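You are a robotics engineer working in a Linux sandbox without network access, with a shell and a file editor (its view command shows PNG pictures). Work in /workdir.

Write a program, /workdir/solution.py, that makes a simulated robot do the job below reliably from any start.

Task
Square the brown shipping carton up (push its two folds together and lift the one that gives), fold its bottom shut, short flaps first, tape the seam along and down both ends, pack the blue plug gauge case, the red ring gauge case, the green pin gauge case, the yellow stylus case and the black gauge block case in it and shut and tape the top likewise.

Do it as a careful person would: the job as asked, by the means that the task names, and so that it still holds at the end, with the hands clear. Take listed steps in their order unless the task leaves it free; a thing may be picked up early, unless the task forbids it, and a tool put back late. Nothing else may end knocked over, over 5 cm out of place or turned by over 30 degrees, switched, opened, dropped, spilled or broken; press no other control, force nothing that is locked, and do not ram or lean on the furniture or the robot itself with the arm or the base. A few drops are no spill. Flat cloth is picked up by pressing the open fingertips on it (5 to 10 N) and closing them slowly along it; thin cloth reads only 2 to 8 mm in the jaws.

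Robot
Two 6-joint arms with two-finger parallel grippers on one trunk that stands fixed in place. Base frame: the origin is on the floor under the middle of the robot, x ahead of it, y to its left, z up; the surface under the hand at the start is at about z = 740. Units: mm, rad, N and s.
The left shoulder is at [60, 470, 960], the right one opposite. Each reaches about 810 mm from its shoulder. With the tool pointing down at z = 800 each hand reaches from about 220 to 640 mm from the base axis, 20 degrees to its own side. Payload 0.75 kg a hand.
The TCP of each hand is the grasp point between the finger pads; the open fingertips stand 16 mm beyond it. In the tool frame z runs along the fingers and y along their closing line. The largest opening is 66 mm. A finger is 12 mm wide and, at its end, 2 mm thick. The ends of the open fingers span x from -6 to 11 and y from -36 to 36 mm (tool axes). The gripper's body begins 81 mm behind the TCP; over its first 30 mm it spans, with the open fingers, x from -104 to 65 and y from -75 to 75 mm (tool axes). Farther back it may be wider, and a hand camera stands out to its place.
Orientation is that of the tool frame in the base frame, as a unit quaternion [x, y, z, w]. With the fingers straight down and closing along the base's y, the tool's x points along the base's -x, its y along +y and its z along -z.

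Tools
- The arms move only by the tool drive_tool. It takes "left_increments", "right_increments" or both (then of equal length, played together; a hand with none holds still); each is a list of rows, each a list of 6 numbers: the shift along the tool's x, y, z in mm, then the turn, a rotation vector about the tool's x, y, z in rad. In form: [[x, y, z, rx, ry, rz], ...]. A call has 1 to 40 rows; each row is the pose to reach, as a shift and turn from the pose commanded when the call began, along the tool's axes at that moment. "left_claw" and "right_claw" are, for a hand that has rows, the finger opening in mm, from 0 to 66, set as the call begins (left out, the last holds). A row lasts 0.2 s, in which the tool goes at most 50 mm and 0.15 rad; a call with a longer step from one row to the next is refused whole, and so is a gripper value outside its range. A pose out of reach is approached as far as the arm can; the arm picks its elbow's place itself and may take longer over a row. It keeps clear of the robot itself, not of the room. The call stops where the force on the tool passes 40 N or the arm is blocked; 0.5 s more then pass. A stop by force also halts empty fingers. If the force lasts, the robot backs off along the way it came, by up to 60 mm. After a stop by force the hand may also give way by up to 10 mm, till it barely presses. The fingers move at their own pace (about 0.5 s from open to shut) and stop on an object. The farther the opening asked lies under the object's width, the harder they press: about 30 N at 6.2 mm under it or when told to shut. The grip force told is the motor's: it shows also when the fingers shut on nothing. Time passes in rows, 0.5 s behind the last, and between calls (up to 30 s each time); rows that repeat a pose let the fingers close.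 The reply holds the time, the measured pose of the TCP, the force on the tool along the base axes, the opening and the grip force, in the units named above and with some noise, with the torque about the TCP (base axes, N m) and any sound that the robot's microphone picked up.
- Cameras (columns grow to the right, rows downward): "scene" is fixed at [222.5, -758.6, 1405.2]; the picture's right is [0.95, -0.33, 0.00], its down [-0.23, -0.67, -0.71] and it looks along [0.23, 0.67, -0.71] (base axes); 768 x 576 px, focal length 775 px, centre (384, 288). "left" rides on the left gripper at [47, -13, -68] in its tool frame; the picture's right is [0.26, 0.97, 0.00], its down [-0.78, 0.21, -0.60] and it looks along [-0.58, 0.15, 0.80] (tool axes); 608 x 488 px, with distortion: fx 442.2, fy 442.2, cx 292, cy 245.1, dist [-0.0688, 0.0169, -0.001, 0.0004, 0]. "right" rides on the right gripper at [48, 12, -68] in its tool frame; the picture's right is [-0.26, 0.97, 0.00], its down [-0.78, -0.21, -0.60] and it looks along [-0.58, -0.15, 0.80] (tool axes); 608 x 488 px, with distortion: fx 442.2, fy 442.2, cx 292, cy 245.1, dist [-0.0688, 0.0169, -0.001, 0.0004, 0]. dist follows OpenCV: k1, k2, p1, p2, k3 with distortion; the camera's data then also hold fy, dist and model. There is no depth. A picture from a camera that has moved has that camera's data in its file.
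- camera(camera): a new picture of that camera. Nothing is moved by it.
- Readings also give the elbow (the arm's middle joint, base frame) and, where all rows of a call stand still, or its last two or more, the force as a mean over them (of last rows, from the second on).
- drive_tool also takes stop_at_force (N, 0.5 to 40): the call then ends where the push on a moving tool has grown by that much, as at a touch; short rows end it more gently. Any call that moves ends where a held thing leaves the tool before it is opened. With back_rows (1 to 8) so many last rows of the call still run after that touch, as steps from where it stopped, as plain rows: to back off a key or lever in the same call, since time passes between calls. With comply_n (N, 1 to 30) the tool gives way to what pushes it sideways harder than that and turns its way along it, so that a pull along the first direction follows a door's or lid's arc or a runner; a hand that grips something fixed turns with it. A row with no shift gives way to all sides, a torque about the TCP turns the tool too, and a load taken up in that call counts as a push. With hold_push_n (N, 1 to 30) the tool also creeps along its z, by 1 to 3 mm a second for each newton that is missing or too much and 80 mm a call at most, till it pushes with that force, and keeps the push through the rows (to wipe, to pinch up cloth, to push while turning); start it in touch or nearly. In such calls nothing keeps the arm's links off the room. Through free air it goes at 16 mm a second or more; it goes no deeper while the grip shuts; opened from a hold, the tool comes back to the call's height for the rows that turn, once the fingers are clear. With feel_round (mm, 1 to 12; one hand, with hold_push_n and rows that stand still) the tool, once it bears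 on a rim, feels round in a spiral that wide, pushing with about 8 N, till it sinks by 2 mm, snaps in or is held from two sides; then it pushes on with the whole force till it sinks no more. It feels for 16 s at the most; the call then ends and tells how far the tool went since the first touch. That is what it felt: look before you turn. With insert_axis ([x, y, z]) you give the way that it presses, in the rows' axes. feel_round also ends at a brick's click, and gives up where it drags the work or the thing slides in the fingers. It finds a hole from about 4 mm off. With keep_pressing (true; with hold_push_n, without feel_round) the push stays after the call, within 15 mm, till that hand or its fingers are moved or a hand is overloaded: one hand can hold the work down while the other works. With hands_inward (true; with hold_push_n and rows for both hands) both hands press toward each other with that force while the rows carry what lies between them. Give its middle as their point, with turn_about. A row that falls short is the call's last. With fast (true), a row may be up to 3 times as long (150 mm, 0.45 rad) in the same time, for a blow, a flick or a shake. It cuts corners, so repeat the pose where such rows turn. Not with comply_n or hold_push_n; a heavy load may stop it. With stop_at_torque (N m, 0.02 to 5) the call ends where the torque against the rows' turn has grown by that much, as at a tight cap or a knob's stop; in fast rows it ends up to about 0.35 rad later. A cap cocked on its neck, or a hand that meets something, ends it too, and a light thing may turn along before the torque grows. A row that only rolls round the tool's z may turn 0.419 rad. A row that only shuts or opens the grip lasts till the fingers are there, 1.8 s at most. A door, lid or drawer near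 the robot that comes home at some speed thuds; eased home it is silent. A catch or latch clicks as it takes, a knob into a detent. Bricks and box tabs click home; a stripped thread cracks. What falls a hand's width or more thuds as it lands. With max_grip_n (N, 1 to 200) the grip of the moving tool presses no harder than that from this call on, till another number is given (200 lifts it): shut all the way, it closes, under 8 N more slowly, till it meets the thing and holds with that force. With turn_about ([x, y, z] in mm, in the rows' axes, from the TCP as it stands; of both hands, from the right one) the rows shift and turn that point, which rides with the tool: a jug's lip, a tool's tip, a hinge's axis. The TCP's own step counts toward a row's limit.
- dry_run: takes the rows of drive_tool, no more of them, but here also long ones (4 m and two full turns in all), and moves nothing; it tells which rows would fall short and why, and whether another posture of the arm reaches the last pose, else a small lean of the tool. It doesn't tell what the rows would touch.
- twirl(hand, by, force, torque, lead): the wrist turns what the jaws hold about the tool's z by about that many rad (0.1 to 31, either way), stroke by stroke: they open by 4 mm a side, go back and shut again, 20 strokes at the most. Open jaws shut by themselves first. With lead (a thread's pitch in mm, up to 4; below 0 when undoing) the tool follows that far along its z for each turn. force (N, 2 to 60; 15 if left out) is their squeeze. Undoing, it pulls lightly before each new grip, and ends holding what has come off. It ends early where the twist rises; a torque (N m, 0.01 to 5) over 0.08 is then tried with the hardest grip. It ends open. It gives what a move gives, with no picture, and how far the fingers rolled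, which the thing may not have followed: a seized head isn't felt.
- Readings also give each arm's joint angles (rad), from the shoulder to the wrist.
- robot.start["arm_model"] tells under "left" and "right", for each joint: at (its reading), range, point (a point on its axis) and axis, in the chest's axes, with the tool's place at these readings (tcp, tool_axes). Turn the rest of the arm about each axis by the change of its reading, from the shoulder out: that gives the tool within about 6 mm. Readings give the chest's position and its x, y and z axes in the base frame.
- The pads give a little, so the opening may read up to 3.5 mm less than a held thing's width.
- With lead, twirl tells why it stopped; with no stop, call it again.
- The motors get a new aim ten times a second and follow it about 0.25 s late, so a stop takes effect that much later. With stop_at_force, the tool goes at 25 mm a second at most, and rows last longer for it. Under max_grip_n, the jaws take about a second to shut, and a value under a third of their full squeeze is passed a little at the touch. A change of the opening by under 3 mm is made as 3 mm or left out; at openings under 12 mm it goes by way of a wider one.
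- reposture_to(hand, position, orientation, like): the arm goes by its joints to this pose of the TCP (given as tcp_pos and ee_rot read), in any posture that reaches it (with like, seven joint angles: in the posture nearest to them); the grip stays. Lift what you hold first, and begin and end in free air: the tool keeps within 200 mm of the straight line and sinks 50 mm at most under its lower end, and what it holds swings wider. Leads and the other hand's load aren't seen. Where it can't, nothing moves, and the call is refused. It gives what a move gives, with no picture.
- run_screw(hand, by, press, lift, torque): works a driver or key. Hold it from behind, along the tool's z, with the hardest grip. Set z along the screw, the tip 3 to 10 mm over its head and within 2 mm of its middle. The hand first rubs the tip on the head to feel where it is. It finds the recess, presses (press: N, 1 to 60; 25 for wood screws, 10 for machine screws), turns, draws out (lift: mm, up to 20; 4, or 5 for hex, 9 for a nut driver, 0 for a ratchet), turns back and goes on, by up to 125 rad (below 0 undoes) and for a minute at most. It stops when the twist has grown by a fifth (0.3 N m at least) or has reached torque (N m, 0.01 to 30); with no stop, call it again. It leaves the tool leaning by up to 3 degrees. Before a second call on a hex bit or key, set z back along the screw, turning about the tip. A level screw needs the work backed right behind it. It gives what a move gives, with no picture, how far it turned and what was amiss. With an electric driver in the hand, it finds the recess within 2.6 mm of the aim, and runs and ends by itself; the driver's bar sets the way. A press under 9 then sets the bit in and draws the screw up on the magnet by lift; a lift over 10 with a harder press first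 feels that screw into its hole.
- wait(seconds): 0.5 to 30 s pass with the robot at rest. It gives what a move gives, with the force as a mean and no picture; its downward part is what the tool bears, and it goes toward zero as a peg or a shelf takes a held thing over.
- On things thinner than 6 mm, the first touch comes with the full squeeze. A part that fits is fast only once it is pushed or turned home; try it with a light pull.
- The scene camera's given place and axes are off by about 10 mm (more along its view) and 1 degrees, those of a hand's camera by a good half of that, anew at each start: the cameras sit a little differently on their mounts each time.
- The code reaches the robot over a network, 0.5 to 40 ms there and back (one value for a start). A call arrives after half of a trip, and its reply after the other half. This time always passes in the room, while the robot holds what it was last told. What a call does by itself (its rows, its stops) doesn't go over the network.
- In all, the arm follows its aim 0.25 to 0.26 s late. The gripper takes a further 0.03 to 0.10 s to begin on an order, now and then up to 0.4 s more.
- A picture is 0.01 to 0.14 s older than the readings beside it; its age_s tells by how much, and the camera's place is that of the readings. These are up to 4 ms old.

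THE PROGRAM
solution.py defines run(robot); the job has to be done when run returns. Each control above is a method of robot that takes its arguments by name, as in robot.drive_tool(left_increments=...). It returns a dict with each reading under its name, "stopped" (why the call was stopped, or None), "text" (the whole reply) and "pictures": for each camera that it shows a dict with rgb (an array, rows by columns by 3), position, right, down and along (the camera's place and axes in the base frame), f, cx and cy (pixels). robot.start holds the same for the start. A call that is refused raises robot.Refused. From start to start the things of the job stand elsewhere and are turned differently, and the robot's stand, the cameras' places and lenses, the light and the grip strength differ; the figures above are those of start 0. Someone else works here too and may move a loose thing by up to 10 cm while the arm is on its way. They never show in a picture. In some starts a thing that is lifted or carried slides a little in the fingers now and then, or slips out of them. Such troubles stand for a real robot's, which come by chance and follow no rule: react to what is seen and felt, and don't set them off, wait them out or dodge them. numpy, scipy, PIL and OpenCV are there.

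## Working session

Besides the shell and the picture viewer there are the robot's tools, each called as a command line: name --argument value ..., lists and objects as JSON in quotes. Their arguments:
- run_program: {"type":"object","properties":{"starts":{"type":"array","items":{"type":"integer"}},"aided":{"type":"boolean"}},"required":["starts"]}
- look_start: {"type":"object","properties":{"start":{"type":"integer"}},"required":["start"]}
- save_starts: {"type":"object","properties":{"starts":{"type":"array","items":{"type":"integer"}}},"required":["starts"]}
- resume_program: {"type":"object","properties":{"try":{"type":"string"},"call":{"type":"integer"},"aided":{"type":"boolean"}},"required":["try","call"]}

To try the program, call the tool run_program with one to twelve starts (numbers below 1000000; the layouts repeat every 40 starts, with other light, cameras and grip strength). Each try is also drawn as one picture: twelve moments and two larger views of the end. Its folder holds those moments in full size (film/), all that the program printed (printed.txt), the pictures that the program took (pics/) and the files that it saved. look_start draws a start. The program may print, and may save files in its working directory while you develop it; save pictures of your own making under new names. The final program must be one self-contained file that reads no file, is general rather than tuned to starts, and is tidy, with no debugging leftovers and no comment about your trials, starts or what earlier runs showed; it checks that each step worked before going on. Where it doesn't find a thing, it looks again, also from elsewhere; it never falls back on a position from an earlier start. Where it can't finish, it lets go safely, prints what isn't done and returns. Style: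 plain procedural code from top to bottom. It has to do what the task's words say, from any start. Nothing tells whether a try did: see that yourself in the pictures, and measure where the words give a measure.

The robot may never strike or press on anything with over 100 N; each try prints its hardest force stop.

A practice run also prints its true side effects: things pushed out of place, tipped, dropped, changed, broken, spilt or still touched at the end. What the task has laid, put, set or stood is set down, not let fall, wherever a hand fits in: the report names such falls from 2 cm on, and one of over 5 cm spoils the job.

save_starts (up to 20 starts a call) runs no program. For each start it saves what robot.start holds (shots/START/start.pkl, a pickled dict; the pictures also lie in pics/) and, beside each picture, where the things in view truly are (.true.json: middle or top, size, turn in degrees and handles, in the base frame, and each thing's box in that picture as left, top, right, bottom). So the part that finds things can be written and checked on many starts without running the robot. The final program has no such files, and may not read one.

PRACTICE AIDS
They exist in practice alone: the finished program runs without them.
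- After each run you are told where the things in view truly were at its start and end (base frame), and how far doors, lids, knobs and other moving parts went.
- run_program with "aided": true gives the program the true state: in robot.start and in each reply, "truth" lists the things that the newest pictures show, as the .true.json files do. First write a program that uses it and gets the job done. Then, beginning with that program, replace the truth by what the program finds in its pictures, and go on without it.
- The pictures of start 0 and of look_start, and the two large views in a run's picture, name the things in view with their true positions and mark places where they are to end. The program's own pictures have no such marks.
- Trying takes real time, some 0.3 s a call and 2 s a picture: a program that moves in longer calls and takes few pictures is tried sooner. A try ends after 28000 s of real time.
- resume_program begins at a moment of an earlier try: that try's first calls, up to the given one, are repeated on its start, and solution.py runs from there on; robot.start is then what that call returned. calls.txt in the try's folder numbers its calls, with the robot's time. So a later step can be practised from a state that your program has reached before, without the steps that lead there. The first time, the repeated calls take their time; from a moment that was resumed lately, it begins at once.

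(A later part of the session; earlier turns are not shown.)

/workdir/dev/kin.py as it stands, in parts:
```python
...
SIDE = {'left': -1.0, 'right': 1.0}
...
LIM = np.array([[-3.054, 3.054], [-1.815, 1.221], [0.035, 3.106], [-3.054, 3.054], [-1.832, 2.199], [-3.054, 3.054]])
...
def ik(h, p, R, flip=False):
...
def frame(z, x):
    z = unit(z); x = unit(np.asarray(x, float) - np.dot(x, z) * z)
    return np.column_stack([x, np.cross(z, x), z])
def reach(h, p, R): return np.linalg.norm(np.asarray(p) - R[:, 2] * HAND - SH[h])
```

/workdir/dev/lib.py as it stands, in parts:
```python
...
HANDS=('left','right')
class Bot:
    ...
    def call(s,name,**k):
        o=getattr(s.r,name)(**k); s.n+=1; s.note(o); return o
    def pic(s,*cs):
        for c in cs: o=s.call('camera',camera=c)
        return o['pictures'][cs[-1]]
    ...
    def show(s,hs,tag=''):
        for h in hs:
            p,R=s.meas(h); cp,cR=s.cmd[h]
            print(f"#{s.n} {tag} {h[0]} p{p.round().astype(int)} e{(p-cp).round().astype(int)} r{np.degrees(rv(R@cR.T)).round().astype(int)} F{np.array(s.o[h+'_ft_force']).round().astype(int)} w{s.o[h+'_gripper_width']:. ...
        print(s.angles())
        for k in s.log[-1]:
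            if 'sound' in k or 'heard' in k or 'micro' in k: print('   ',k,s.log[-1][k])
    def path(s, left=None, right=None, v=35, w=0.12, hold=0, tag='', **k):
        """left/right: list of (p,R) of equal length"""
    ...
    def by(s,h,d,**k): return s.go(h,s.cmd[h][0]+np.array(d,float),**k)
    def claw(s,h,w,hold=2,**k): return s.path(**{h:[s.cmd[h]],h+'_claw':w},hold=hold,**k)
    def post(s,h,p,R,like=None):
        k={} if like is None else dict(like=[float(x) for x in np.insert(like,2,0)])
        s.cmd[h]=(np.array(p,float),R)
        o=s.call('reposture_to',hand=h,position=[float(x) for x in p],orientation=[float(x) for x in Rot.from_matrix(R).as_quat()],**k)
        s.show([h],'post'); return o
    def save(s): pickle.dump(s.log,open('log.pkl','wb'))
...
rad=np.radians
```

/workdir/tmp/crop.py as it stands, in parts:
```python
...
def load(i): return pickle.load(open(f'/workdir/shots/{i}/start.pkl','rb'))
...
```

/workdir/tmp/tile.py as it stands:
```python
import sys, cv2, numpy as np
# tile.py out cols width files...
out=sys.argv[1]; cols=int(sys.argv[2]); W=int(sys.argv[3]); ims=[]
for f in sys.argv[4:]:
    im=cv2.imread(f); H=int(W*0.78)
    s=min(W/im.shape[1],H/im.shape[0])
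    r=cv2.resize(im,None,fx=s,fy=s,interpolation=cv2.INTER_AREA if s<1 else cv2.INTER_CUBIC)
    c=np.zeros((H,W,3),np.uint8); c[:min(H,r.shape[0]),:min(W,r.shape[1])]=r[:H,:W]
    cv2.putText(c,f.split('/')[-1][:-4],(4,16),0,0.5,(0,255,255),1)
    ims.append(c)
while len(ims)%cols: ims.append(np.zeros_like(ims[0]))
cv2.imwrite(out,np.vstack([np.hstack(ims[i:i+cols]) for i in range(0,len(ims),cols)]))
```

```bash
cd /workdir; head -12 runs/005_start3/printed.txt | cut -c1-330; ls runs/005_start3/pics/*.png; python3 tmp/tile.py tmp/a.png 3 640 runs/005_start3/pics/00[2-4]_*.png runs/005_start3/pics/01[1-3]_*.png
```

```text
#1  l p[444  26 837] e[-1  1  3] r[0 0 0] F[-7  5  1] w66  | #1  r p[ 420 -418  834] e[-2  4  3] r[1 0 0] F[-4  2  2] w66  | BBF=0 BTF=0 BW=178 FTF=0 LBF=0 LTF=0 LW=2 ton[ 438 -116  742] y-93.0 t0 gun[ 440 -473  769] y11.0 t0
#5 z20 l p[447  23 781] e[ 2 -2  7] r[0 0 0] F[0 0 2] w66  | #5 z20 r p[ 436 -411  804] e[15 11 33] r[ 2 -6  2] F[-6  5 36] w66  | BTF=0 BW=178 FBF=0 FTF=0 LBF=0 LTF=0 LW=2 ton[ 438 -116  742] y-93.0 t0 gun[ 439 -468  772] y11.0 t9
#6 z10 l p[446  25 770] e[0 0 0] r[0 0 0] F[-2  1 -2] w66 stopped in row 3 (right hand): the force on the tool passed its limit at 40 N (the readings are from after the stop); the commanded pose is now the measured one | #6 z10 r p[ 441 -409  803] e[0 0 0] r[0 0 0] F[0 2 2] w66 stopped in row 3 (right hand): the force on the too
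#7 z5 l p[447  22 771] e[0 0 0] r[0 0 0] F[ 1 -1  1] w66 stopped in row 7 (right hand): the force on the tool passed its limit at 46 N (the readings are from after the stop); the commanded pose is now the measured one | #7 z5 r p[ 442 -410  803] e[0 0 0] r[0 0 0] F[-2  2  3] w66 stopped in row 7 (right hand): the force on the to
#8 z0 l p[447  24 767] e[0 0 0] r[0 0 0] F[-2  1 -1] w66 stopped in row 6 (right hand): the force on the tool passed its limit at 40 N (the readings are from after the stop); the commanded pose is now the measured one | #8 z0 r p[ 445 -411  803] e[0 0 0] r[0 0 0] F[0 2 2] w66 stopped in row 6 (right hand): the force on the tool 
#9 z-5 l p[447  23 762] e[0 0 0] r[0 0 0] F[-2  3  0] w66 stopped in row 7 (right hand): the force on the tool passed its limit at 43 N (the readings are from after the stop); the commanded pose is now the measured one | #9 z-5 r p[ 448 -411  802] e[0 0 0] r[0 0 0] F[2 0 2] w66 stopped in row 7 (right hand): the force on the too
#10 z-10 l p[449  23 761] e[0 0 0] r[0 0 0] F[-2  2  0] w66 stopped in row 7 (right hand): the force on the tool passed its limit at 41 N (the readings are from after the stop); the commanded pose is now the measured one | #10 z-10 r p[ 450 -411  802] e[0 0 0] r[0 0 0] F[-1  1  4] w66 stopped in row 7 (right hand): the force on 
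#14  l p[447   9 761] e[0 0 0] r[0 0 0] F[0 0 0] w66 stopped in row 13 (right hand): the force on the tool passed its limit at 44 N (the readings are from after the stop); the commanded pose is now the measured one | #14  r p[ 451 -400  796] e[0 0 0] r[0 0 0] F[-2  1  3] w66 stopped in row 13 (right hand): the force on the tool 
#15  l p[448   9 760] e[0 0 0] r[0 0 0] F[ 3 -3  0] w66 stopped in row 12 (right hand): the force on the tool passed its limit at 50 N (the readings are from after the stop); the commanded pose is now the measured one | #15  r p[ 454 -397  795] e[0 0 0] r[0 0 0] F[-4  0  3] w66 stopped in row 12 (right hand): the force on the to
#19 arc5 r p[ 454 -395  795] e[0 0 0] r[0 0 0] F[-3 -1  3] w66 stopped in row 6 (right hand): the force on the tool passed its limit at 44 N (the readings are from after the stop); the commanded pose is now the measured one | BTF=0 BW=178 FBF=0 FTF=0 LBF=0 LTF=0 LW=2 ton[ 438 -116  742] y-93.0 t0 gun[ 440 -468  782] y9.0 t15
#20 arc10 r p[ 447 -388  797] e[23 -8 21] r[ 0 -6 -1] F[14 -7 22] w66  | BBF=0 BTF=0 BW=178 FBF=0 FTF=0 LBF=0 LTF=0 LW=2 ton[ 438 -116  742] y-93.0 t0 gun[ 437 -465  784] y11.0 t21
#21 arc20 r p[ 429 -376  799] e[ 5 -2  0] r[ 0 -1  0] F[ 5 -1  0] w66  | BBF=0 BTF=0 BW=178 FBF=0 FTF=0 LBF=0 LTF=0 LW=2 ton[ 438 -113  742] y-93.0 t0 gun[ 442 -467  771] y26.0 t6
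runs/005_start3/pics/000_left.png
runs/005_start3/pics/000_right.png
runs/005_start3/pics/000_scene.png
runs/005_start3/pics/002_left.png
runs/005_start3/pics/003_right.png
runs/005_start3/pics/004_scene.png
runs/005_start3/pics/013_left.png
runs/005_start3/pics/014_right.png
runs/005_start3/pics/015_scene.png
runs/005_start3/pics/019_left.png
runs/005_start3/pics/020_right.png
runs/005_start3/pics/021_scene.png
runs/005_start3/pics/032_left.png
runs/005_start3/pics/033_right.png
runs/005_start3/pics/034_scene.png
runs/005_start3/pics/039_scene.png
```

View /workdir/tmp/a.png

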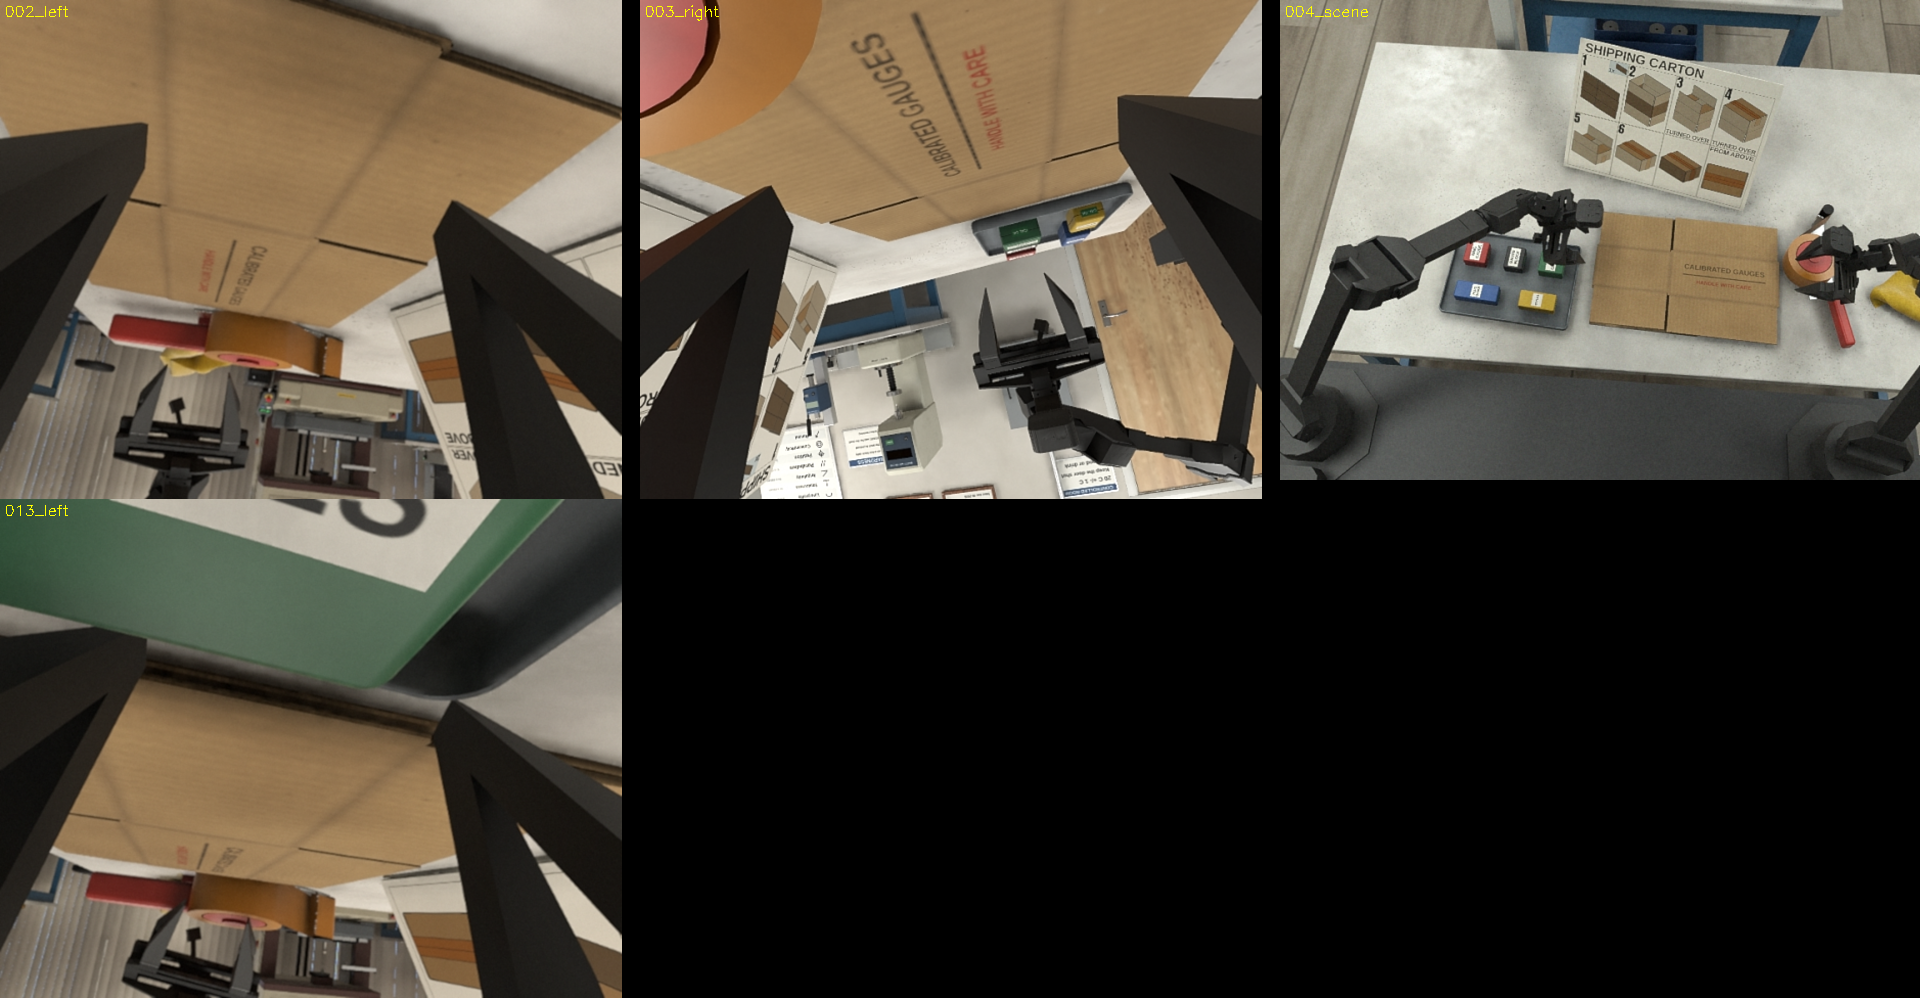

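```bash
cd /workdir; sed -i "s/s.o\['stopped'\] or '', end/(s.o['stopped'] or '')[11:75], end/" dev/lib.py
cat > dev/head.py <<'E'
import sys; sys.path.insert(0,'/workdir/dev')
from lib import *
def run(robot):
    b=Bot(robot)
    try: main(b)
    finally: b.save(); print('.'*1500)
E
cat > x.sh <<'E'
#!/bin/bash
cat /workdir/dev/head.py - > /workdir/solution.py
E
chmod +x x.sh; ./x.sh <<'E'
def main(b):
    b.path(left=[(b.cmd['left'][0]+[0,100,50],b.cmd['left'][1])],right=[([400,-480,1000],b.cmd['right'][1])])
    b.pic('scene')
    c=b.T['carton']; C=np.array(c['centre']); C[2]=740; a=rad(c['yaw'])
    u=-np.array([np.cos(a),np.sin(a),0]); w=np.cross(u,Z)   # u to the left, w away from the robot
    FL=C+115*u; FR=C-275*u; HG=C-115*u
    tl=rad(30); RL=frame(-Z*np.cos(tl)-u*np.sin(tl),u)
    RR=frame(-Z,-u)
    tipL=lambda p:(p-16*RL[:,2],RL)
    tipR=lambda p:(p-16*RR[:,2],RR)
    b.path(left=[tipL(FL+u*20+Z*80)],right=[tipR(FR-u*25+Z*80)])
    for z in (10,0,-8):
        b.path(left=[tipL(FL+u*20+Z*z)],right=[tipR(FR-u*25+Z*z)],v=10,hold=2,tag=f'z{z}')
    b.pic('left','right','scene')
    b.path(left=[tipL(FL+u*0+Z*-3)],right=[tipR(FR-u*5+Z*-3)],v=5,hold=2)
    b.path(left=[tipL(FL+u*0+Z*-3)],right=[tipR(FR+u*10+Z*-3)],v=5,hold=2)
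    b.pic('left','right','scene')
    for t in (5,10,20,30,45,60,75,90):
        t=rad(t)
        b.path(right=[tipR(HG-u*(160*np.cos(t)-10)+Z*(135*np.sin(t)))],v=8,tag=f'arc{np.degrees(t):.0f}')
    b.pic('left','right','scene')
    b.by('right',-u*60,v=8)
    b.by('right',-u*60,v=8)
    b.call('wait',seconds=5); b.show([])
    b.pic('scene')
E
```

```text
(no output)
```

run_program --starts '[13]' --aided true

```text
start 13: the program crashed; ended at 2 s after 2 calls; force stops 0; side effects: none; picture: runs/006_start13/film.png
truly, at the start (base frame, mm): blue plug gauge case middle [549.0, 111.0, 758.0], turned -92.0 degrees; brown shipping carton inside top [450.0, -184.0, 823.0], turned -120.0 degrees; red ring gauge case middle [566.0, 24.0, 759.0], turned -92.0 degrees; green pin gauge case middle [404.0, 30.0, 760.0], turned -92.0 degrees; yellow stylus case middle [422.0, 115.0, 757.0], turned -92.0 degrees; black gauge block case middle [484.0, 27.0, 758.0], turned -92.0 degrees; grey outgoing tray middle [485.0, 67.0, 748.0], turned -92.0 degrees; brown shipping carton back bottom flap middle [329.0, -299.0, 751.0], turned to 0.0 degrees (shut 90.0, open 0.0); brown shipping carton left bottom flap middle [430.0, -132.0, 748.0], turned to 0.0 degrees (shut 90.0, open 0.0); brown shipping carton front bottom flap middle [409.0, -160.0, 742.0], turned to 0.0 degrees (shut 90.0, open 0.0); brown shipping carton right bottom flap middle [315.0, -331.0, 745.0], turned to -0.0 degrees (shut 90.0, open 0.0); brown shipping carton back wall middle [409.0, -345.0, 751.0], turned to 178.0 degrees (shut 90.0, open 0.0); brown shipping carton left wall middle [506.0, -176.0, 748.0], turned to 2.0 degrees (shut 90.0, open 0.0); brown shipping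 carton right wall middle [391.0, -375.0, 745.0], turned to 2.0 degrees (shut 90.0, open 0.0); brown shipping carton back top flap middle [488.0, -390.0, 751.0], turned to 0.0 degrees (shut 90.0, open 0.0); brown shipping carton front top flap middle [568.0, -252.0, 742.0], turned to 0.0 degrees (shut 90.0, open 0.0)
truly, at the end (base frame, mm): blue plug gauge case middle [549.0, 111.0, 758.0], turned -92.0 degrees; brown shipping carton inside top [450.0, -184.0, 823.0], turned -120.0 degrees; red ring gauge case middle [566.0, 24.0, 759.0], turned -92.0 degrees; green pin gauge case middle [404.0, 30.0, 760.0], turned -92.0 degrees; yellow stylus case middle [422.0, 115.0, 757.0], turned -92.0 degrees; black gauge block case middle [484.0, 27.0, 758.0], turned -92.0 degrees; brown shipping carton right top flap middle [467.0, -419.0, 745.0], turned to -0.0 degrees (shut 90.0, open 0.0); brown shipping carton right wall middle [391.0, -375.0, 745.0], turned to 2.0 degrees (shut 90.0, open 0.0); brown shipping carton back top flap middle [488.0, -390.0, 751.0], turned to 0.0 degrees (shut 90.0, open 0.0); brown shipping carton back wall middle [409.0, -345.0, 751.0], turned to 178.0 degrees (shut 90.0, open 0.0); red tape gun middle [541.0, -576.0, 769.0], turned 4.0 degrees; brown shipping carton right bottom flap middle [315.0, -331.0, 745.0], turned to -0.0 degrees (shut 90.0, open 0.0); brown shipping carton back bottom flap middle [329.0, -299.0, 751.0], turned to 0.0 degrees (shut 90.0, open 0.0); grey outgoing tray middle [485.0, 67.0, 748.0], turned -92.0 degrees; brown shipping carton front top flap middle [568.0, -252.0, 742.0], turned to 0.0 degrees (shut 90.0, open 0.0); brown shipping carton left top flap middle [582.0, -219.0, 748.0], turned to 0.0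 degrees (shut 90.0, open 0.0)
truly, parts that move: brown shipping carton back bottom flap turns from 90 (shut) to 0 (open) degrees: 0 at the start, 0 to 0 on the way, 0 at the end; brown shipping carton left bottom flap turns from 90 (shut) to 0 (open) degrees: 0 at the start, 0 to 0 on the way, 0 at the end; brown shipping carton front bottom flap turns from 90 (shut) to 0 (open) degrees: 0 at the start, 0 to 0 on the way, 0 at the end; brown shipping carton right bottom flap turns from 90 (shut) to 0 (open) degrees: -0 at the start, -0 to -0 on the way, -0 at the end; brown shipping carton back wall turns from 90 (shut) to 0 (open) degrees: 178 at the start, 178 to 178 on the way, 178 at the end; brown shipping carton left wall turns from 90 (shut) to 0 (open) degrees: 2 at the start, 2 to 2 on the way, 2 at the end; brown shipping carton right wall turns from 90 (shut) to 0 (open) degrees: 2 at the start, 2 to 2 on the way, 2 at the end; brown shipping carton back top flap turns from 90 (shut) to 0 (open) degrees: 0 at the start, 0 to 0 on the way, 0 at the end
#1  l p[ 346  174 1044] e[ 1 -4 -6] r[0 0 0] F[ 4 -6  2] w66  | #1  r p[ 401 -476 1006] e[1 4 6] r[ 1 -1  0] F[ 0 -1  1] w66  | BBF=0 BTF=0 BW=178 FTF=0 LTF=0 RBF=-0 RTF=-0 RW=2 gun[ 541 -576  769] y4.0 t0
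............................................................................................................................................................................................................................................................................................................................................................................................................................................................................................................................................................................................................................................................................................................................................................................................................................................................................................................................................................................................................................................................................................................................................................................................................................................................................................................................................................................................................................................................................................................................................................
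Traceback (most recent call last):
  File "solution.py", line 5, in run
    try: main(b)
         ~~~~^^^
  File "solution.py", line 10, in main
    c=b.T['carton']; C=np.array(c['centre']); C[2]=740; a=rad(c['yaw'])
      ~~~^^^^^^^^^^
KeyError: 'carton'
```

```bash
cd /workdir; cat >> dev/lib.py <<'E'
def carton_truth(things):
    """origin = middle of the front wall's inner face; columns: a (to the right wall), b (to the top), c (to the back wall)"""
    T={t['name'].replace('brown shipping carton','').strip():t for t in things if 'carton' in t['name']}
    th=None
    for k in ('left wall','right wall','back wall'):
        if k in T: th=rad(T[k]['now'] if k!='back wall' else 180-T[k]['now'])
    def model(th):
        d=np.array([np.cos(th),0,np.sin(th)]); n=np.array([np.sin(th),0,-np.cos(th)])
        Wl={'front':(np.zeros(3),Z),'right':(115*X+80*d,-n),'back':(160*d,-Z),'left':(-115*X+80*d,n)}
        A=[];B=[]
        for k,t in T.items():
            w=k.split()
            if k=='': A.append(-1.5*Z);B.append(t['centre'])
            elif k=='inside': pass
            elif w[1]=='wall': m,i=Wl[w[0]]; A.append(m-1.5*i);B.append(t['centre'])
            else:
                m,i=Wl[w[0]]; s=1 if w[1]=='top' else -1; f=rad(t['now'])
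                pv=m-1.5*i+s*Y*(50.5 if w[0] in('front','back') else 47)
                A+=[pv,pv+40*(np.cos(f)*s*Y+np.sin(f)*i)]; B+=[t['pivot'],t['centre']]
        A=np.array(A);B=np.array(B,float)
        U,S,V=np.linalg.svd((B-B.mean(0)).T@(A-A.mean(0))); R=U@np.diag([1,1,np.linalg.det(U@V)])@V
        p=B.mean(0)-R@A.mean(0)
        return np.abs(A@R.T+p-B).max(),p,R,th
    if th is None: return min((model(t) for t in rad(np.arange(0,130,1.))),key=lambda r:r[0])[1:]
    return model(th)[1:]
Bot.ct=lambda s: carton_truth(s.o['truth'])
E
sed -i "s/print('.'\*1500)/print(' '*1500)/" dev/head.py
./x.sh <<'E'
def main(b):
    b.path(left=[(b.cmd['left'][0]+[0,100,50],b.cmd['left'][1])],right=[([400,-480,1000],b.cmd['right'][1])])
    b.pic('scene')
    C,R,th=b.ct(); C[2]=740; u=-R[:,0]; u[2]=0; w=np.cross(u,Z)   # u to the left, w away from the robot
    FL=C+115*u; FR=C-275*u; HG=C-115*u
    tl=rad(35); RL=frame(-Z*np.cos(tl)-u*np.sin(tl),u)
    RR=frame(-Z,-u)
    tipL=lambda p:(p-16*RL[:,2],RL)
    tipR=lambda p:(p-16*RR[:,2],RR)
    b.path(left=[tipL(FL+u*20+Z*80)],right=[tipR(FR-u*25+Z*80)])
    for z in (10,0,-8):
        b.path(left=[tipL(FL+u*20+Z*z)],right=[tipR(FR-u*25+Z*z)],v=10,hold=2,tag=f'z{z}')
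    b.pic('left','right','scene')
    b.path(left=[tipL(FL+u*0+Z*-3)],right=[tipR(FR-u*5+Z*-3)],v=5,hold=2)
    b.path(left=[tipL(FL+u*0+Z*-3)],right=[tipR(FR+u*10+Z*-3)],v=5,hold=2)
    b.pic('left','right','scene')
    for t in (5,10,20,30,45,60,75,90):
        t=rad(t)
        b.path(right=[tipR(HG-u*(160*np.cos(t)-10)+Z*(135*np.sin(t)))],v=8,tag=f'arc{np.degrees(t):.0f}')
    b.pic('left','right','scene')
    b.by('right',-u*60,v=8)
    b.by('right',-u*60,v=8)
    b.call('wait',seconds=5); b.show([])
    b.pic('scene')
E
```

```text
(no output)
```

run_program --starts '[31]' --aided true

```text
start 31: the program ran to its end; ended at 37 s after 29 calls; force stops 5, the hardest at 44 N; side effects: rp tray is still touched; picture: runs/007_start31/film.png
truly, at the start (base frame, mm): brown shipping carton middle [423.0, -91.0, 742.0], turned -92.0 degrees; blue plug gauge case middle [301.0, 114.0, 758.0], turned 84.0 degrees; brown shipping carton inside top [379.0, -89.0, 823.0], turned -92.0 degrees; red ring gauge case middle [289.0, 201.0, 759.0], turned 84.0 degrees; green pin gauge case middle [451.0, 186.0, 760.0], turned 84.0 degrees; yellow stylus case middle [427.0, 102.0, 757.0], turned 84.0 degrees; black gauge block case middle [371.0, 193.0, 758.0], turned 84.0 degrees; grey outgoing tray middle [367.0, 154.0, 748.0], turned 84.0 degrees; brown shipping carton back wall middle [417.0, -251.0, 751.0], turned to 178.0 degrees (shut 90.0, open 0.0); brown shipping carton back bottom flap middle [326.0, -247.0, 751.0], turned to 0.0 degrees (shut 90.0, open 0.0); brown shipping carton front bottom flap middle [332.0, -87.0, 742.0], turned to 0.0 degrees (shut 90.0, open 0.0); brown shipping carton left wall middle [425.0, -56.0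, 748.0], turned to 2.0 degrees (shut 90.0, open 0.0); brown shipping carton left bottom flap middle [338.0, -53.0, 748.0], turned to 0.0 degrees (shut 90.0, open 0.0); brown shipping carton back top flap middle [508.0, -255.0, 751.0], turned to 0.0 degrees (shut 90.0, open 0.0); brown shipping carton front top flap middle [515.0, -95.0, 742.0], turned to 0.0 degrees (shut 90.0, open 0.0); brown shipping carton left top flap middle [512.0, -60.0, 748.0], turned to 0.0 degrees (shut 90.0, open 0.0)
truly, at the end (base frame, mm): brown shipping carton middle [422.0, -83.0, 742.0], turned -91.0 degrees; blue plug gauge case middle [305.0, 117.0, 758.0], turned 86.0 degrees; brown shipping carton inside top [377.0, -83.0, 823.0], turned -91.0 degrees; red ring gauge case middle [291.0, 204.0, 759.0], turned 86.0 degrees; green pin gauge case middle [452.0, 192.0, 760.0], turned 86.0 degrees; yellow stylus case middle [431.0, 108.0, 757.0], turned 86.0 degrees; black gauge block case middle [373.0, 198.0, 758.0], turned 86.0 degrees; brown shipping carton left wall middle [422.0, -42.0, 773.0], turned to 20.1 degrees (shut 90.0, open 0.0); brown shipping carton left top flap middle [509.0, -43.0, 772.0], turned to 0.8 degrees (shut 90.0, open 0.0); grey outgoing tray middle [370.0, 158.0, 748.0], turned 86.0 degrees; brown shipping carton left bottom flap middle [335.0, -42.0, 773.0], turned to 0.0 degrees (shut 90.0, open 0.0); brown shipping carton front top flap middle [513.0, -84.0, 742.0], turned to 0.3 degrees (shut 90.0, open 0.0); brown shipping carton right wall middle [420.0, -274.0, 769.0], turned to 20.1 degrees (shut 90.0, open 0.0); brown shipping carton back wall middle [420.0, -233.0, 800.0], turned to 159.9 degrees (shut 90.0, open 0.0); brown shipping carton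 front bottom flap middle [330.0, -82.0, 742.0], turned to 0.1 degrees (shut 90.0, open 0.0); brown shipping carton right bottom flap middle [332.0, -273.0, 769.0], turned to -0.0 degrees (shut 90.0, open 0.0)
truly, parts that move: brown shipping carton back wall turns from 90 (shut) to 0 (open) degrees: 178 at the start, 104.9 to 178 on the way, 159.9 at the end; brown shipping carton back bottom flap turns from 90 (shut) to 0 (open) degrees: 0 at the start, 0 to 0 on the way, 0 at the end; brown shipping carton front bottom flap turns from 90 (shut) to 0 (open) degrees: 0 at the start, 0 to 0.1 on the way, 0.1 at the end; brown shipping carton left wall turns from 90 (shut) to 0 (open) degrees: 2 at the start, 2 to 75.1 on the way, 20.1 at the end; brown shipping carton left bottom flap turns from 90 (shut) to 0 (open) degrees: 0 at the start, 0 to 0 on the way, 0 at the end; brown shipping carton back top flap turns from 90 (shut) to 0 (open) degrees: 0 at the start, 0 to 0 on the way, 0 at the end; brown shipping carton front top flap turns from 90 (shut) to 0 (open) degrees: 0 at the start, 0 to 1 on the way, 0.3 at the end; brown shipping carton left top flap turns from 90 (shut) to 0 (open) degrees: 0 at the start, 0 to 2.8 on the way, 0.8 at the end
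F=1 LBF=0 LTF=1 LW=35 RW=35 ton[413 -86 744] y-91.0 t1
#20 arc60 r p[ 420 -306  877] e[  5 -30   4] r[-3  0  1] F[-10 -25  19] w66  | BBF=0 BTF=0 BW=129 FTF=0 LBF=0 LTF=3 LW=51 RW=51 ton[418 -84 743] y-91.0 t1
#21 arc75 r p[ 423 -293  889] e[0 0 0] r[0 0 0] F[3 0 2] w66 row 4 (right hand): the force on the tool passed its limit at 42 | BBF=0 BTF=0 BW=123 FTF=0 LBF=0 LTF=2 LW=57 RW=57 ton[420 -85 743] y-91.0 t0
#22 arc90 r p[ 425 -248  904] e[0 0 0] r[0 0 0] F[ 1 -1  3] w66 row 10 (right hand): the force on the tool passed its limit at 4 | BBF=0 BTF=0 BW=105 FTF=0 LBF=0 LTF=2 LW=75 RW=75 ton[421 -84 742] y-91.0 t0
#26  r p[ 421 -308  897] e[-1  0 -7] r[0 1 0] F[7 5 0] w66  | BBF=0 BTF=0 BW=160 FTF=0 LBF=0 LTF=1 LW=20 RTF=-0 RW=20 ton[422 -83 742] y-91.0 t0
#27  r p[ 418 -366  898] e[-1  2 -6] r[0 1 0] F[ 6  2 -1] w66  | BW=160 FBF=0 FTF=0 LBF=0 LTF=1 LW=20 RBF=-0 RTF=-0 RW=20 ton[422 -83 742] y-91.0 t0
BW=160 FBF=0 FTF=0 LBF=0 LTF=1 LW=20 RBF=-0 RTF=-0 RW=20 ton[422 -83 742] y-91.0 t0
```

```bash
cd /workdir; cat > last.sh <<'E'
#!/bin/bash
ls -d /workdir/runs/*_start* | sort | tail -1
E
chmod +x last.sh; R=$(./last.sh); echo $R; cut -c1-260 $R/printed.txt
```

```text
/workdir/runs/007_start31
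#1  l p[ 388  256 1025] e[ 2 -4 -6] r[0 1 0] F[ 6 -4  2] w66  | #1  r p[ 400 -479  992] e[ 0  1 -8] r[1 1 0] F[2 0 0] w66  | BBF=0 BTF=0 BW=178 LBF=0 LTF=0 LW=2 ton[423 -91 742] y-92.0 t0 gun[ 430 -463  769] y12.0 t0
#3  l p[431  55 838] e[2 2 5] r[0 0 0] F[-6  4  1] w66  | #3  r p[ 413 -389  842] e[2 2 6] r[1 0 0] F[2 0 3] w66  | BBF=0 BTF=0 BW=178 FBF=0 LBF=0 LTF=0 LW=2 ton[423 -91 742] y-92.0 t0 gun[ 430 -463  769] y12.0 t0
#4 z10 l p[430  52 772] e[0 0 0] r[0 0 0] F[ 1 -2  0] w66 row 10 (right hand): the force on the tool passed its limit at 4 | #4 z10 r p[ 429 -383  801] e[0 0 0] r[0 0 0] F[-2  0  6] w66 row 10 (right hand): the force on the tool passed its limit at 4 | BTF=0 B
#5 z0 l p[432  51 770] e[0 0 0] r[0 0 0] F[ 0 -2 -1] w66 row 6 (right hand): the force on the tool passed its limit at 44 | #5 z0 r p[ 433 -383  800] e[0 0 0] r[0 0 0] F[0 0 6] w66 row 6 (right hand): the force on the tool passed its limit at 44 | BTF=0 BW=178
#6 z-8 l p[432  50 770] e[0 0 0] r[0 0 0] F[0 1 1] w66 row 6 (right hand): the force on the tool passed its limit at 41 | #6 z-8 r p[ 436 -382  800] e[0 0 0] r[0 0 0] F[-3 -1  6] w66 row 6 (right hand): the force on the tool passed its limit at 41 | BTF=0 BW=1
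#10  l p[434  34 760] e[ 5  1 10] r[-1 -1  0] F[-5  7  6] w66  | #10  r p[ 415 -372  757] e[ 3 -1  4] r[ 0 -1  0] F[-1 -2  2] w66  | BBF=0 BTF=0 BW=178 LBF=0 LTF=0 LW=2 RTF=-0 RW=2 ton[422 -92 743] y-92.0 t1
#11  l p[434  35 760] e[ 6  2 10] r[ 0 -1  0] F[-5  9  9] w66  | #11  r p[ 415 -370  757] e[  3 -14   4] r[-1  0  0] F[ -6 -15   6] w66  | BTF=0 BW=178 FTF=0 LBF=0 LTF=0 LW=2 RTF=0 RW=2 ton[422 -91 743] y-92.0 t1
#15 arc5 r p[ 410 -370  759] e[ -2 -15  -9] r[-1  1 -2] F[ 0 -8 -3] w66  | BBF=0 BTF=0 BW=178 FTF=0 LBF=0 LTF=0 LW=2 RW=2 ton[421 -91 743] y-93.0 t1
#16 arc10 r p[ 408 -370  767] e[ -4 -16 -13] r[-1  2 -2] F[ -1 -11  -4] w66  | BBF=0 BTF=0 BW=178 FTF=0 LBF=0 LTF=0 LW=2 RW=2 ton[420 -91 746] y-93.0 t1
#17 arc20 r p[ 407 -364  790] e[ -6 -17 -12] r[-2  2  0] F[ -2 -11  -4] w66  | BBF=0 BTF=0 BW=171 FTF=0 LBF=0 LTF=0 LW=9 RW=9 ton[411 -87 747] y-92.0 t1
#18 arc30 r p[ 410 -356  813] e[ -3 -21 -11] r[-2  2  0] F[ -3 -16   0] w66  | BBF=0 BTF=0 BW=158 FTF=1 LBF=0 LTF=0 LW=22 RW=22 ton[411 -87 743] y-91.0 t1
#19 arc45 r p[ 415 -338  845] e[  1 -29  -6] r[-3  1  0] F[ -6 -25   9] w65  | BBF=0 BTF=0 BW=145 FTF=1 LBF=0 LTF=1 LW=35 RW=35 ton[413 -86 744] y-91.0 t1
#20 arc60 r p[ 420 -306  877] e[  5 -30   4] r[-3  0  1] F[-10 -25  19] w66  | BBF=0 BTF=0 BW=129 FTF=0 LBF=0 LTF=3 LW=51 RW=51 ton[418 -84 743] y-91.0 t1
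#21 arc75 r p[ 423 -293  889] e[0 0 0] r[0 0 0] F[3 0 2] w66 row 4 (right hand): the force on the tool passed its limit at 42 | BBF=0 BTF=0 BW=123 FTF=0 LBF=0 LTF=2 LW=57 RW=57 ton[420 -85 743] y-91.0 t0
#22 arc90 r p[ 425 -248  904] e[0 0 0] r[0 0 0] F[ 1 -1  3] w66 row 10 (right hand): the force on the tool passed its limit at 4 | BBF=0 BTF=0 BW=105 FTF=0 LBF=0 LTF=2 LW=75 RW=75 ton[421 -84 742] y-91.0 t0
#26  r p[ 421 -308  897] e[-1  0 -7] r[0 1 0] F[7 5 0] w66  | BBF=0 BTF=0 BW=160 FTF=0 LBF=0 LTF=1 LW=20 RTF=-0 RW=20 ton[422 -83 742] y-91.0 t0
#27  r p[ 418 -366  898] e[-1  2 -6] r[0 1 0] F[ 6  2 -1] w66  | BW=160 FBF=0 FTF=0 LBF=0 LTF=1 LW=20 RBF=-0 RTF=-0 RW=20 ton[422 -83 742] y-91.0 t0
BW=160 FBF=0 FTF=0 LBF=0 LTF=1 LW=20 RBF=-0 RTF=-0 RW=20 ton[422 -83 742] y-91.0 t0
                                                                                                                                                                                                                                                                    
```

```bash
cd /workdir
./x.sh <<'E'
def main(b):
    rng=np.random.default_rng(1)
    CAM={'left':(np.array([47,-13,-68.]),np.array([-0.58,0.15,0.8])),'right':(np.array([48,12,-68.]),np.array([-0.58,-0.15,0.8]))}
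    D=frame(-Z,-X)
    park={'left':([330,520,1050],D),'right':([330,-520,1050],D)}
    b.path(left=[park['left']],right=[park['right']])
    b.pic('scene')
    for h in HANDS:
        s=SIDE[h]; P=[]
        while len(P)<55:
            p=np.array([rng.uniform(300,490),-s*rng.uniform(-200,450),rng.uniform(880,1080)])
            R=Rot.random(random_state=rng).as_matrix()
            if R[2,2]>0.1: continue
            q=ik(h,p,R)
            if q is None or reach(h,p,R)>590 or np.any(q<LIM[:,0]+.2) or np.any(q>LIM[:,1]-.2) or abs(q[3])>1.9 or abs(q[5])>2.4 or q[4]<0.3: continue
            c=p+R@CAM[h][0]; a=R@CAM[h][1]
            if a[2]>-0.55: continue
            g=c+a*(745-c[2])/a[2]
            if not(330<g[0]<600 and -450<g[1]<200): continue
            body=np.array([p+R@[x,y,z] for x in(-104,65) for y in(-75,75) for z in(-81,-200)])
            if body[:,2].min()<900 or body[:,0].max()>590: continue
            P.append((q,p,R))
        q0=b.q(h)
        while P:
            i=np.argmin([np.abs(x[0]-q0).max() for x in P]); q0,p,R=P.pop(i)
            try: b.post(h,p,R,q0)
            except Exception as e: print('refused',e); continue
            b.pic(h)
        b.post(h,*park[h],ik(h,*park[h]))
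        for w in (66,40,20,0):
            b.claw(h,w,hold=4); b.pic(h)
E
```

```text
(no output)
```

run_program --starts '[38]' --aided true

```text
start 38: the program ran to its end; ended at 164 s after 240 calls; force stops 0; side effects: none; picture: runs/008_start38/film.png
truly, at the start (base frame, mm): brown shipping carton middle [410.0, -100.0, 742.0], turned -90.0 degrees; blue plug gauge case middle [492.0, 206.0, 758.0], turned -90.0 degrees; brown shipping carton inside top [365.0, -100.0, 823.0], turned -90.0 degrees; red ring gauge case middle [512.0, 120.0, 759.0], turned -90.0 degrees; green pin gauge case middle [350.0, 120.0, 760.0], turned -90.0 degrees; yellow stylus case middle [365.0, 206.0, 757.0], turned -90.0 degrees; black gauge block case middle [430.0, 120.0, 758.0], turned -90.0 degrees; grey outgoing tray middle [430.0, 160.0, 748.0], turned -90.0 degrees; brown shipping carton left bottom flap middle [323.0, -65.0, 748.0], turned to 0.0 degrees (shut 90.0, open 0.0); brown shipping carton front bottom flap middle [319.0, -100.0, 742.0], turned to 0.0 degrees (shut 90.0, open 0.0); brown shipping carton left wall middle [410.0, -65.0, 748.0], turned to 2.0 degrees (shut 90.0, open 0.0); brown shipping carton back bottom flap middle [319.0, -260.0, 751.0], turned to 0.0 degrees (shut 90.0, open 0.0); brown shipping carton back wall middle [410.0, -260.0, 751.0], turned to 178.0 degrees (shut 90.0, open 0.0); brown shipping carton right bottom flap middle [323.0, -295.0, 745.0], turned to -0.0 degrees (shut 90.0, open 0.0); brown shipping carton left top flap middle [497.0, -65.0, 748.0], turned to 0.0 degrees (shut 90.0, open 0.0); brown shipping carton front top flap middle [501.0, -100.0, 742.0], turned to 0.0 degrees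 (shut 90.0, open 0.0)
truly, at the end (base frame, mm): blue plug gauge case middle [492.0, 206.0, 758.0], turned -90.0 degrees; brown shipping carton inside top [365.0, -100.0, 823.0], turned -90.0 degrees; red ring gauge case middle [512.0, 120.0, 759.0], turned -90.0 degrees; green pin gauge case middle [350.0, 120.0, 760.0], turned -90.0 degrees; yellow stylus case middle [365.0, 206.0, 757.0], turned -90.0 degrees; black gauge block case middle [430.0, 120.0, 758.0], turned -90.0 degrees; red tape gun middle [435.0, -470.0, 769.0], turned 0.0 degrees; yellow polishing cloth middle [401.0, -733.0, 759.0], its own corners [[345.0, -735.0, 741.0], [400.0, -815.0, 741.0], [451.0, -812.0, 745.0], [390.0, -594.0, 741.0]], 27% lying open; brown shipping carton right bottom flap middle [323.0, -295.0, 745.0], turned to -0.0 degrees (shut 90.0, open 0.0); brown shipping carton right wall middle [410.0, -295.0, 745.0], turned to 2.0 degrees (shut 90.0, open 0.0); brown shipping carton back bottom flap middle [319.0, -260.0, 751.0], turned to 0.0 degrees (shut 90.0, open 0.0); brown shipping carton back wall middle [410.0, -260.0, 751.0], turned to 178.0 degrees (shut 90.0, open 0.0); brown shipping carton right top flap middle [497.0, -295.0, 745.0], turned to -0.0 degrees (shut 90.0, open 0.0); brown shipping carton back top flap middle [501.0, -260.0, 751.0], turned to 0.0 degrees (shut 90.0, open 0.0)
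truly, parts that move: brown shipping carton left bottom flap turns from 90 (shut) to 0 (open) degrees: 0 at the start, 0 to 0 on the way, 0 at the end; brown shipping carton front bottom flap turns from 90 (shut) to 0 (open) degrees: 0 at the start, 0 to 0 on the way, 0 at the end; brown shipping carton left wall turns from 90 (shut) to 0 (open) degrees: 2 at the start, 2 to 2 on the way, 2 at the end; brown shipping carton back bottom flap turns from 90 (shut) to 0 (open) degrees: 0 at the start, 0 to 0 on the way, 0 at the end; brown shipping carton back wall turns from 90 (shut) to 0 (open) degrees: 178 at the start, 178 to 178 on the way, 178 at the end; brown shipping carton right bottom flap turns from 90 (shut) to 0 (open) degrees: -0 at the start, -0 to -0 on the way, -0 at the end; brown shipping carton left top flap turns from 90 (shut) to 0 (open) degrees: 0 at the start, 0 to 0 on the way, 0 at the end; brown shipping carton front top flap turns from 90 (shut) to 0 (open) degrees: 0 at the start, 0 to 0 on the way, 0 at the end
178 FBF=0 FTF=0 LBF=0 LTF=0 LW=2 ton[ 410 -100  742] y-90.0 t0
#228 post r p[423  71 892] e[ -3  -2 -10] r[-1  0  0] F[-7 -9 -2] w66  | BBF=0 BTF=0 BW=178 FBF=0 FTF=0 LBF=0 LTF=0 LW=2 ton[ 410 -100  742] y-90.0 t0
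#230 post r p[ 454 -250  996] e[  1   4 -21] r[-1  2  0] F[8 7 1] w66  | BBF=0 BTF=0 BW=178 FBF=0 FTF=0 LTF=0 LW=2 ton[ 410 -100  742] y-90.0 t0 gun[ 435 -470  769] y0.0 t0
#232 post r p[ 333 -520 1043] e[ 3  0 -7] r[0 2 0] F[ 6 -1  2] w66  | BBF=0 BTF=0 BW=178 gun[ 435 -470  769] y0.0 t0
#233  r p[ 332 -520 1043] e[ 2  0 -7] r[0 2 0] F[ 6 -1  3] w66  | BBF=0 BTF=0 BW=178 gun[ 435 -470  769] y0.0 t0
#235  r p[ 332 -520 1043] e[ 2  0 -7] r[0 2 0] F[4 0 1] w40  | BBF=0 BTF=0 BW=178 RBF=-0 RW=2 gun[ 435 -470  769] y0.0 t0
#237  r p[ 332 -520 1043] e[ 2  0 -7] r[0 2 0] F[3 0 1] w20  | BBF=0 BTF=0 BW=178 RBF=-0 RTF=-0 RW=2 gun[ 435 -470  769] y0.0 t0
#239  r p[ 331 -521 1043] e[ 1 -1 -7] r[0 2 0] F[ 4 -1  2] w0  | BBF=0 BTF=0 BW=178 RBF=-0 RTF=-0 RW=2 gun[ 435 -470  769] y0.0 t0
```

```bash
cd /workdir; cat > dev/cam.py <<'E'
import numpy as np, cv2
class Cam:
    def __init__(s,d):
        s.p=np.array(d['position'],float); R=np.column_stack([d['right'],d['down'],d['along']]); U,_,V=np.linalg.svd(R); s.R=U@V
        s.K=np.array([[d['f'],0,d['cx']],[0,d.get('fy',d['f']),d['cy']],[0,0,1.]]); s.d=np.array(d.get('dist',np.zeros(5)),float); s.im=d.get('rgb')
    def proj(s,P):
        c=(np.asarray(P,float)-s.p)@s.R; z=np.maximum(c[...,2],1e-3); x=c[...,0]/z; y=c[...,1]/z; r=np.minimum(x*x+y*y,4); k1,k2,p1,p2,k3=s.d
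        g=1+r*(k1+r*(k2+r*k3))
        return np.stack([s.K[0,0]*(x*g+2*p1*x*y+p2*(r+2*x*x))+s.K[0,2],s.K[1,1]*(y*g+p1*(r+2*y*y)+2*p2*x*y)+s.K[1,2]],-1)
    def norm(s,uv): return cv2.undistortPointsIter(np.array(uv,float).reshape(-1,1,2),s.K,s.d,None,None,(3,30,1e-9)).reshape(-1,2)
    def ray(s,uv):
        n=s.norm(uv); return np.c_[n,np.ones(len(n))]@s.R.T
    def hit(s,uv,z):
        r=s.ray(uv); return s.p+r*((z-s.p[2])/r[:,2])[:,None]
    def ortho(s,x0,x1,y0,y1,z,res=1.,im=None,interp=cv2.INTER_LINEAR):
        """rows: x from x1 down to x0; columns: y from y1 down to y0"""
        xs=np.arange(x1,x0,-res); ys=np.arange(y1,y0,-res); P=np.stack(np.broadcast_arrays(xs[:,None],ys[None,:],float(z)),-1)
        uv=s.proj(P).astype(np.float32); uv[((P-s.p)@s.R[:,2])<10]=-10
        return cv2.remap(s.im if im is None else im,uv[...,0],uv[...,1],interp)
E
cat > tmp/sfm.py <<'E'
import sys,pickle; sys.path.insert(0,'/workdir/dev')
from kin import *; from cam import *
from scipy.optimize import least_squares
from scipy.sparse import lil_matrix
run=sys.argv[1]
L=pickle.load(open(f'/workdir/runs/{run}/log.pkl','rb'))
V=[];last={}
for l in L:
    last.update(l)
    if l['n']==0: continue
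    for c,p in l['pictures'].items():
        if c!='scene' and last[c+'_gripper_width']>60: V.append(dict(h=c,cam=Cam(p),q=np.delete(last[c+'_joint angles'],2),p=np.array(last[c+'_tcp_pos']),R=Rot.from_quat(last[c+'_ee_rot']).as_matrix(),n=l['n']))
print(len(V))
M={}
for h in('left','right'):
    g=np.percentile([v['cam'].im.max(2) for v in V if v['h']==h],80,axis=0)
    M[h]=cv2.erode((g>90).astype(np.uint8),np.ones((13,13)))
sift=cv2.SIFT_create(3000,contrastThreshold=0.012)
for v in V:
    c=v['cam']; res=0.6
    o=c.ortho(200,800,-700,400,745,res); m=c.ortho(200,800,-700,400,745,res,im=M[v['h']],interp=0)
    m=cv2.erode(m,np.ones((7,7)))
    k,d=sift.detectAndCompute(cv2.GaussianBlur(cv2.cvtColor(o,cv2.COLOR_RGB2GRAY),(0,0),0.7),m)
    k=np.array([x.pt for x in k]); P=np.c_[800-k[:,1]*res,400-k[:,0]*res,np.full(len(k),745.)]
    ok=np.linalg.norm(P-c.p,axis=1)<520
    v['P']=P[ok]; v['d']=d[ok]; v['nrm']=c.norm(c.proj(P[ok]))
par={}
def find(a):
    while par.setdefault(a,a)!=a: a=par[a]
    return a
bf=cv2.BFMatcher(); np_=0
for i,a in enumerate(V):
    for j,b in enumerate(V[:i]):
        if min(len(a['d']),len(b['d']))<10: continue
        m=[(x.queryIdx,x.trainIdx) for x,y in bf.knnMatch(a['d'],b['d'],k=2) if x.distance<0.7*y.distance]
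        if len(m)<12: continue
        m=np.array(m); m=m[np.linalg.norm(a['P'][m[:,0]]-b['P'][m[:,1]],axis=1)<90]
        if len(m)<12: continue
        H,inl=cv2.findHomography(a['P'][m[:,0],:2],b['P'][m[:,1],:2],cv2.RANSAC,3.0)
        if H is None or inl.sum()<12: continue
        np_+=1
        for x,y in m[inl.ravel()>0]: par[find((i,x))]=find((j,y))
T={}
for a in list(par): T.setdefault(find(a),[]).append(a)
T=[t for t in T.values() if len(t)>=4 and len({i for i,_ in t})==len(t)]
print('pairs',np_,'tracks',len(T))
ci=np.array([i for t in T for i,_ in t]); pi=np.array([k for k,t in enumerate(T) for _ in t]); ob=np.array([V[i]['nrm'][x] for t in T for i,x in t])
P=np.array([np.mean([V[i]['P'][x] for i,x in t],0) for t in T])
for v in V: del v['d'],v['P'],v['nrm']
pickle.dump((V,ci,pi,ob,P),open(f'/workdir/tmp/sfm_{run}.pkl','wb'))
print(np.bincount(ci))
E
time python3 tmp/sfm.py 008_start38
```

```text
112
pairs 2929 tracks 1493
[266 233 108 181 211 190 128 115  73 200 205 143 134 204 276 279 231 257
 182 160 276  25  19 224 150 246 142  38 227 183 192 162 256 163 215 206
 257 271  91 114 155 228 163  75 124 243 240 158 244 221 120  61 173 233
  86   0 238 208 132 188  82  83 148 106 266 196  76 265 128 159 183 312
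 213 353 221 211  18 277 312 287 261 150 237 207 309 252 269 190 133 191
 348 279 139 303 261  25 182 235 320 175 283 108  27 270 176 271 262  75
 203 136 210  78]
real	1m13.062s
user	1m19.348s
sys	0m13.706s
```

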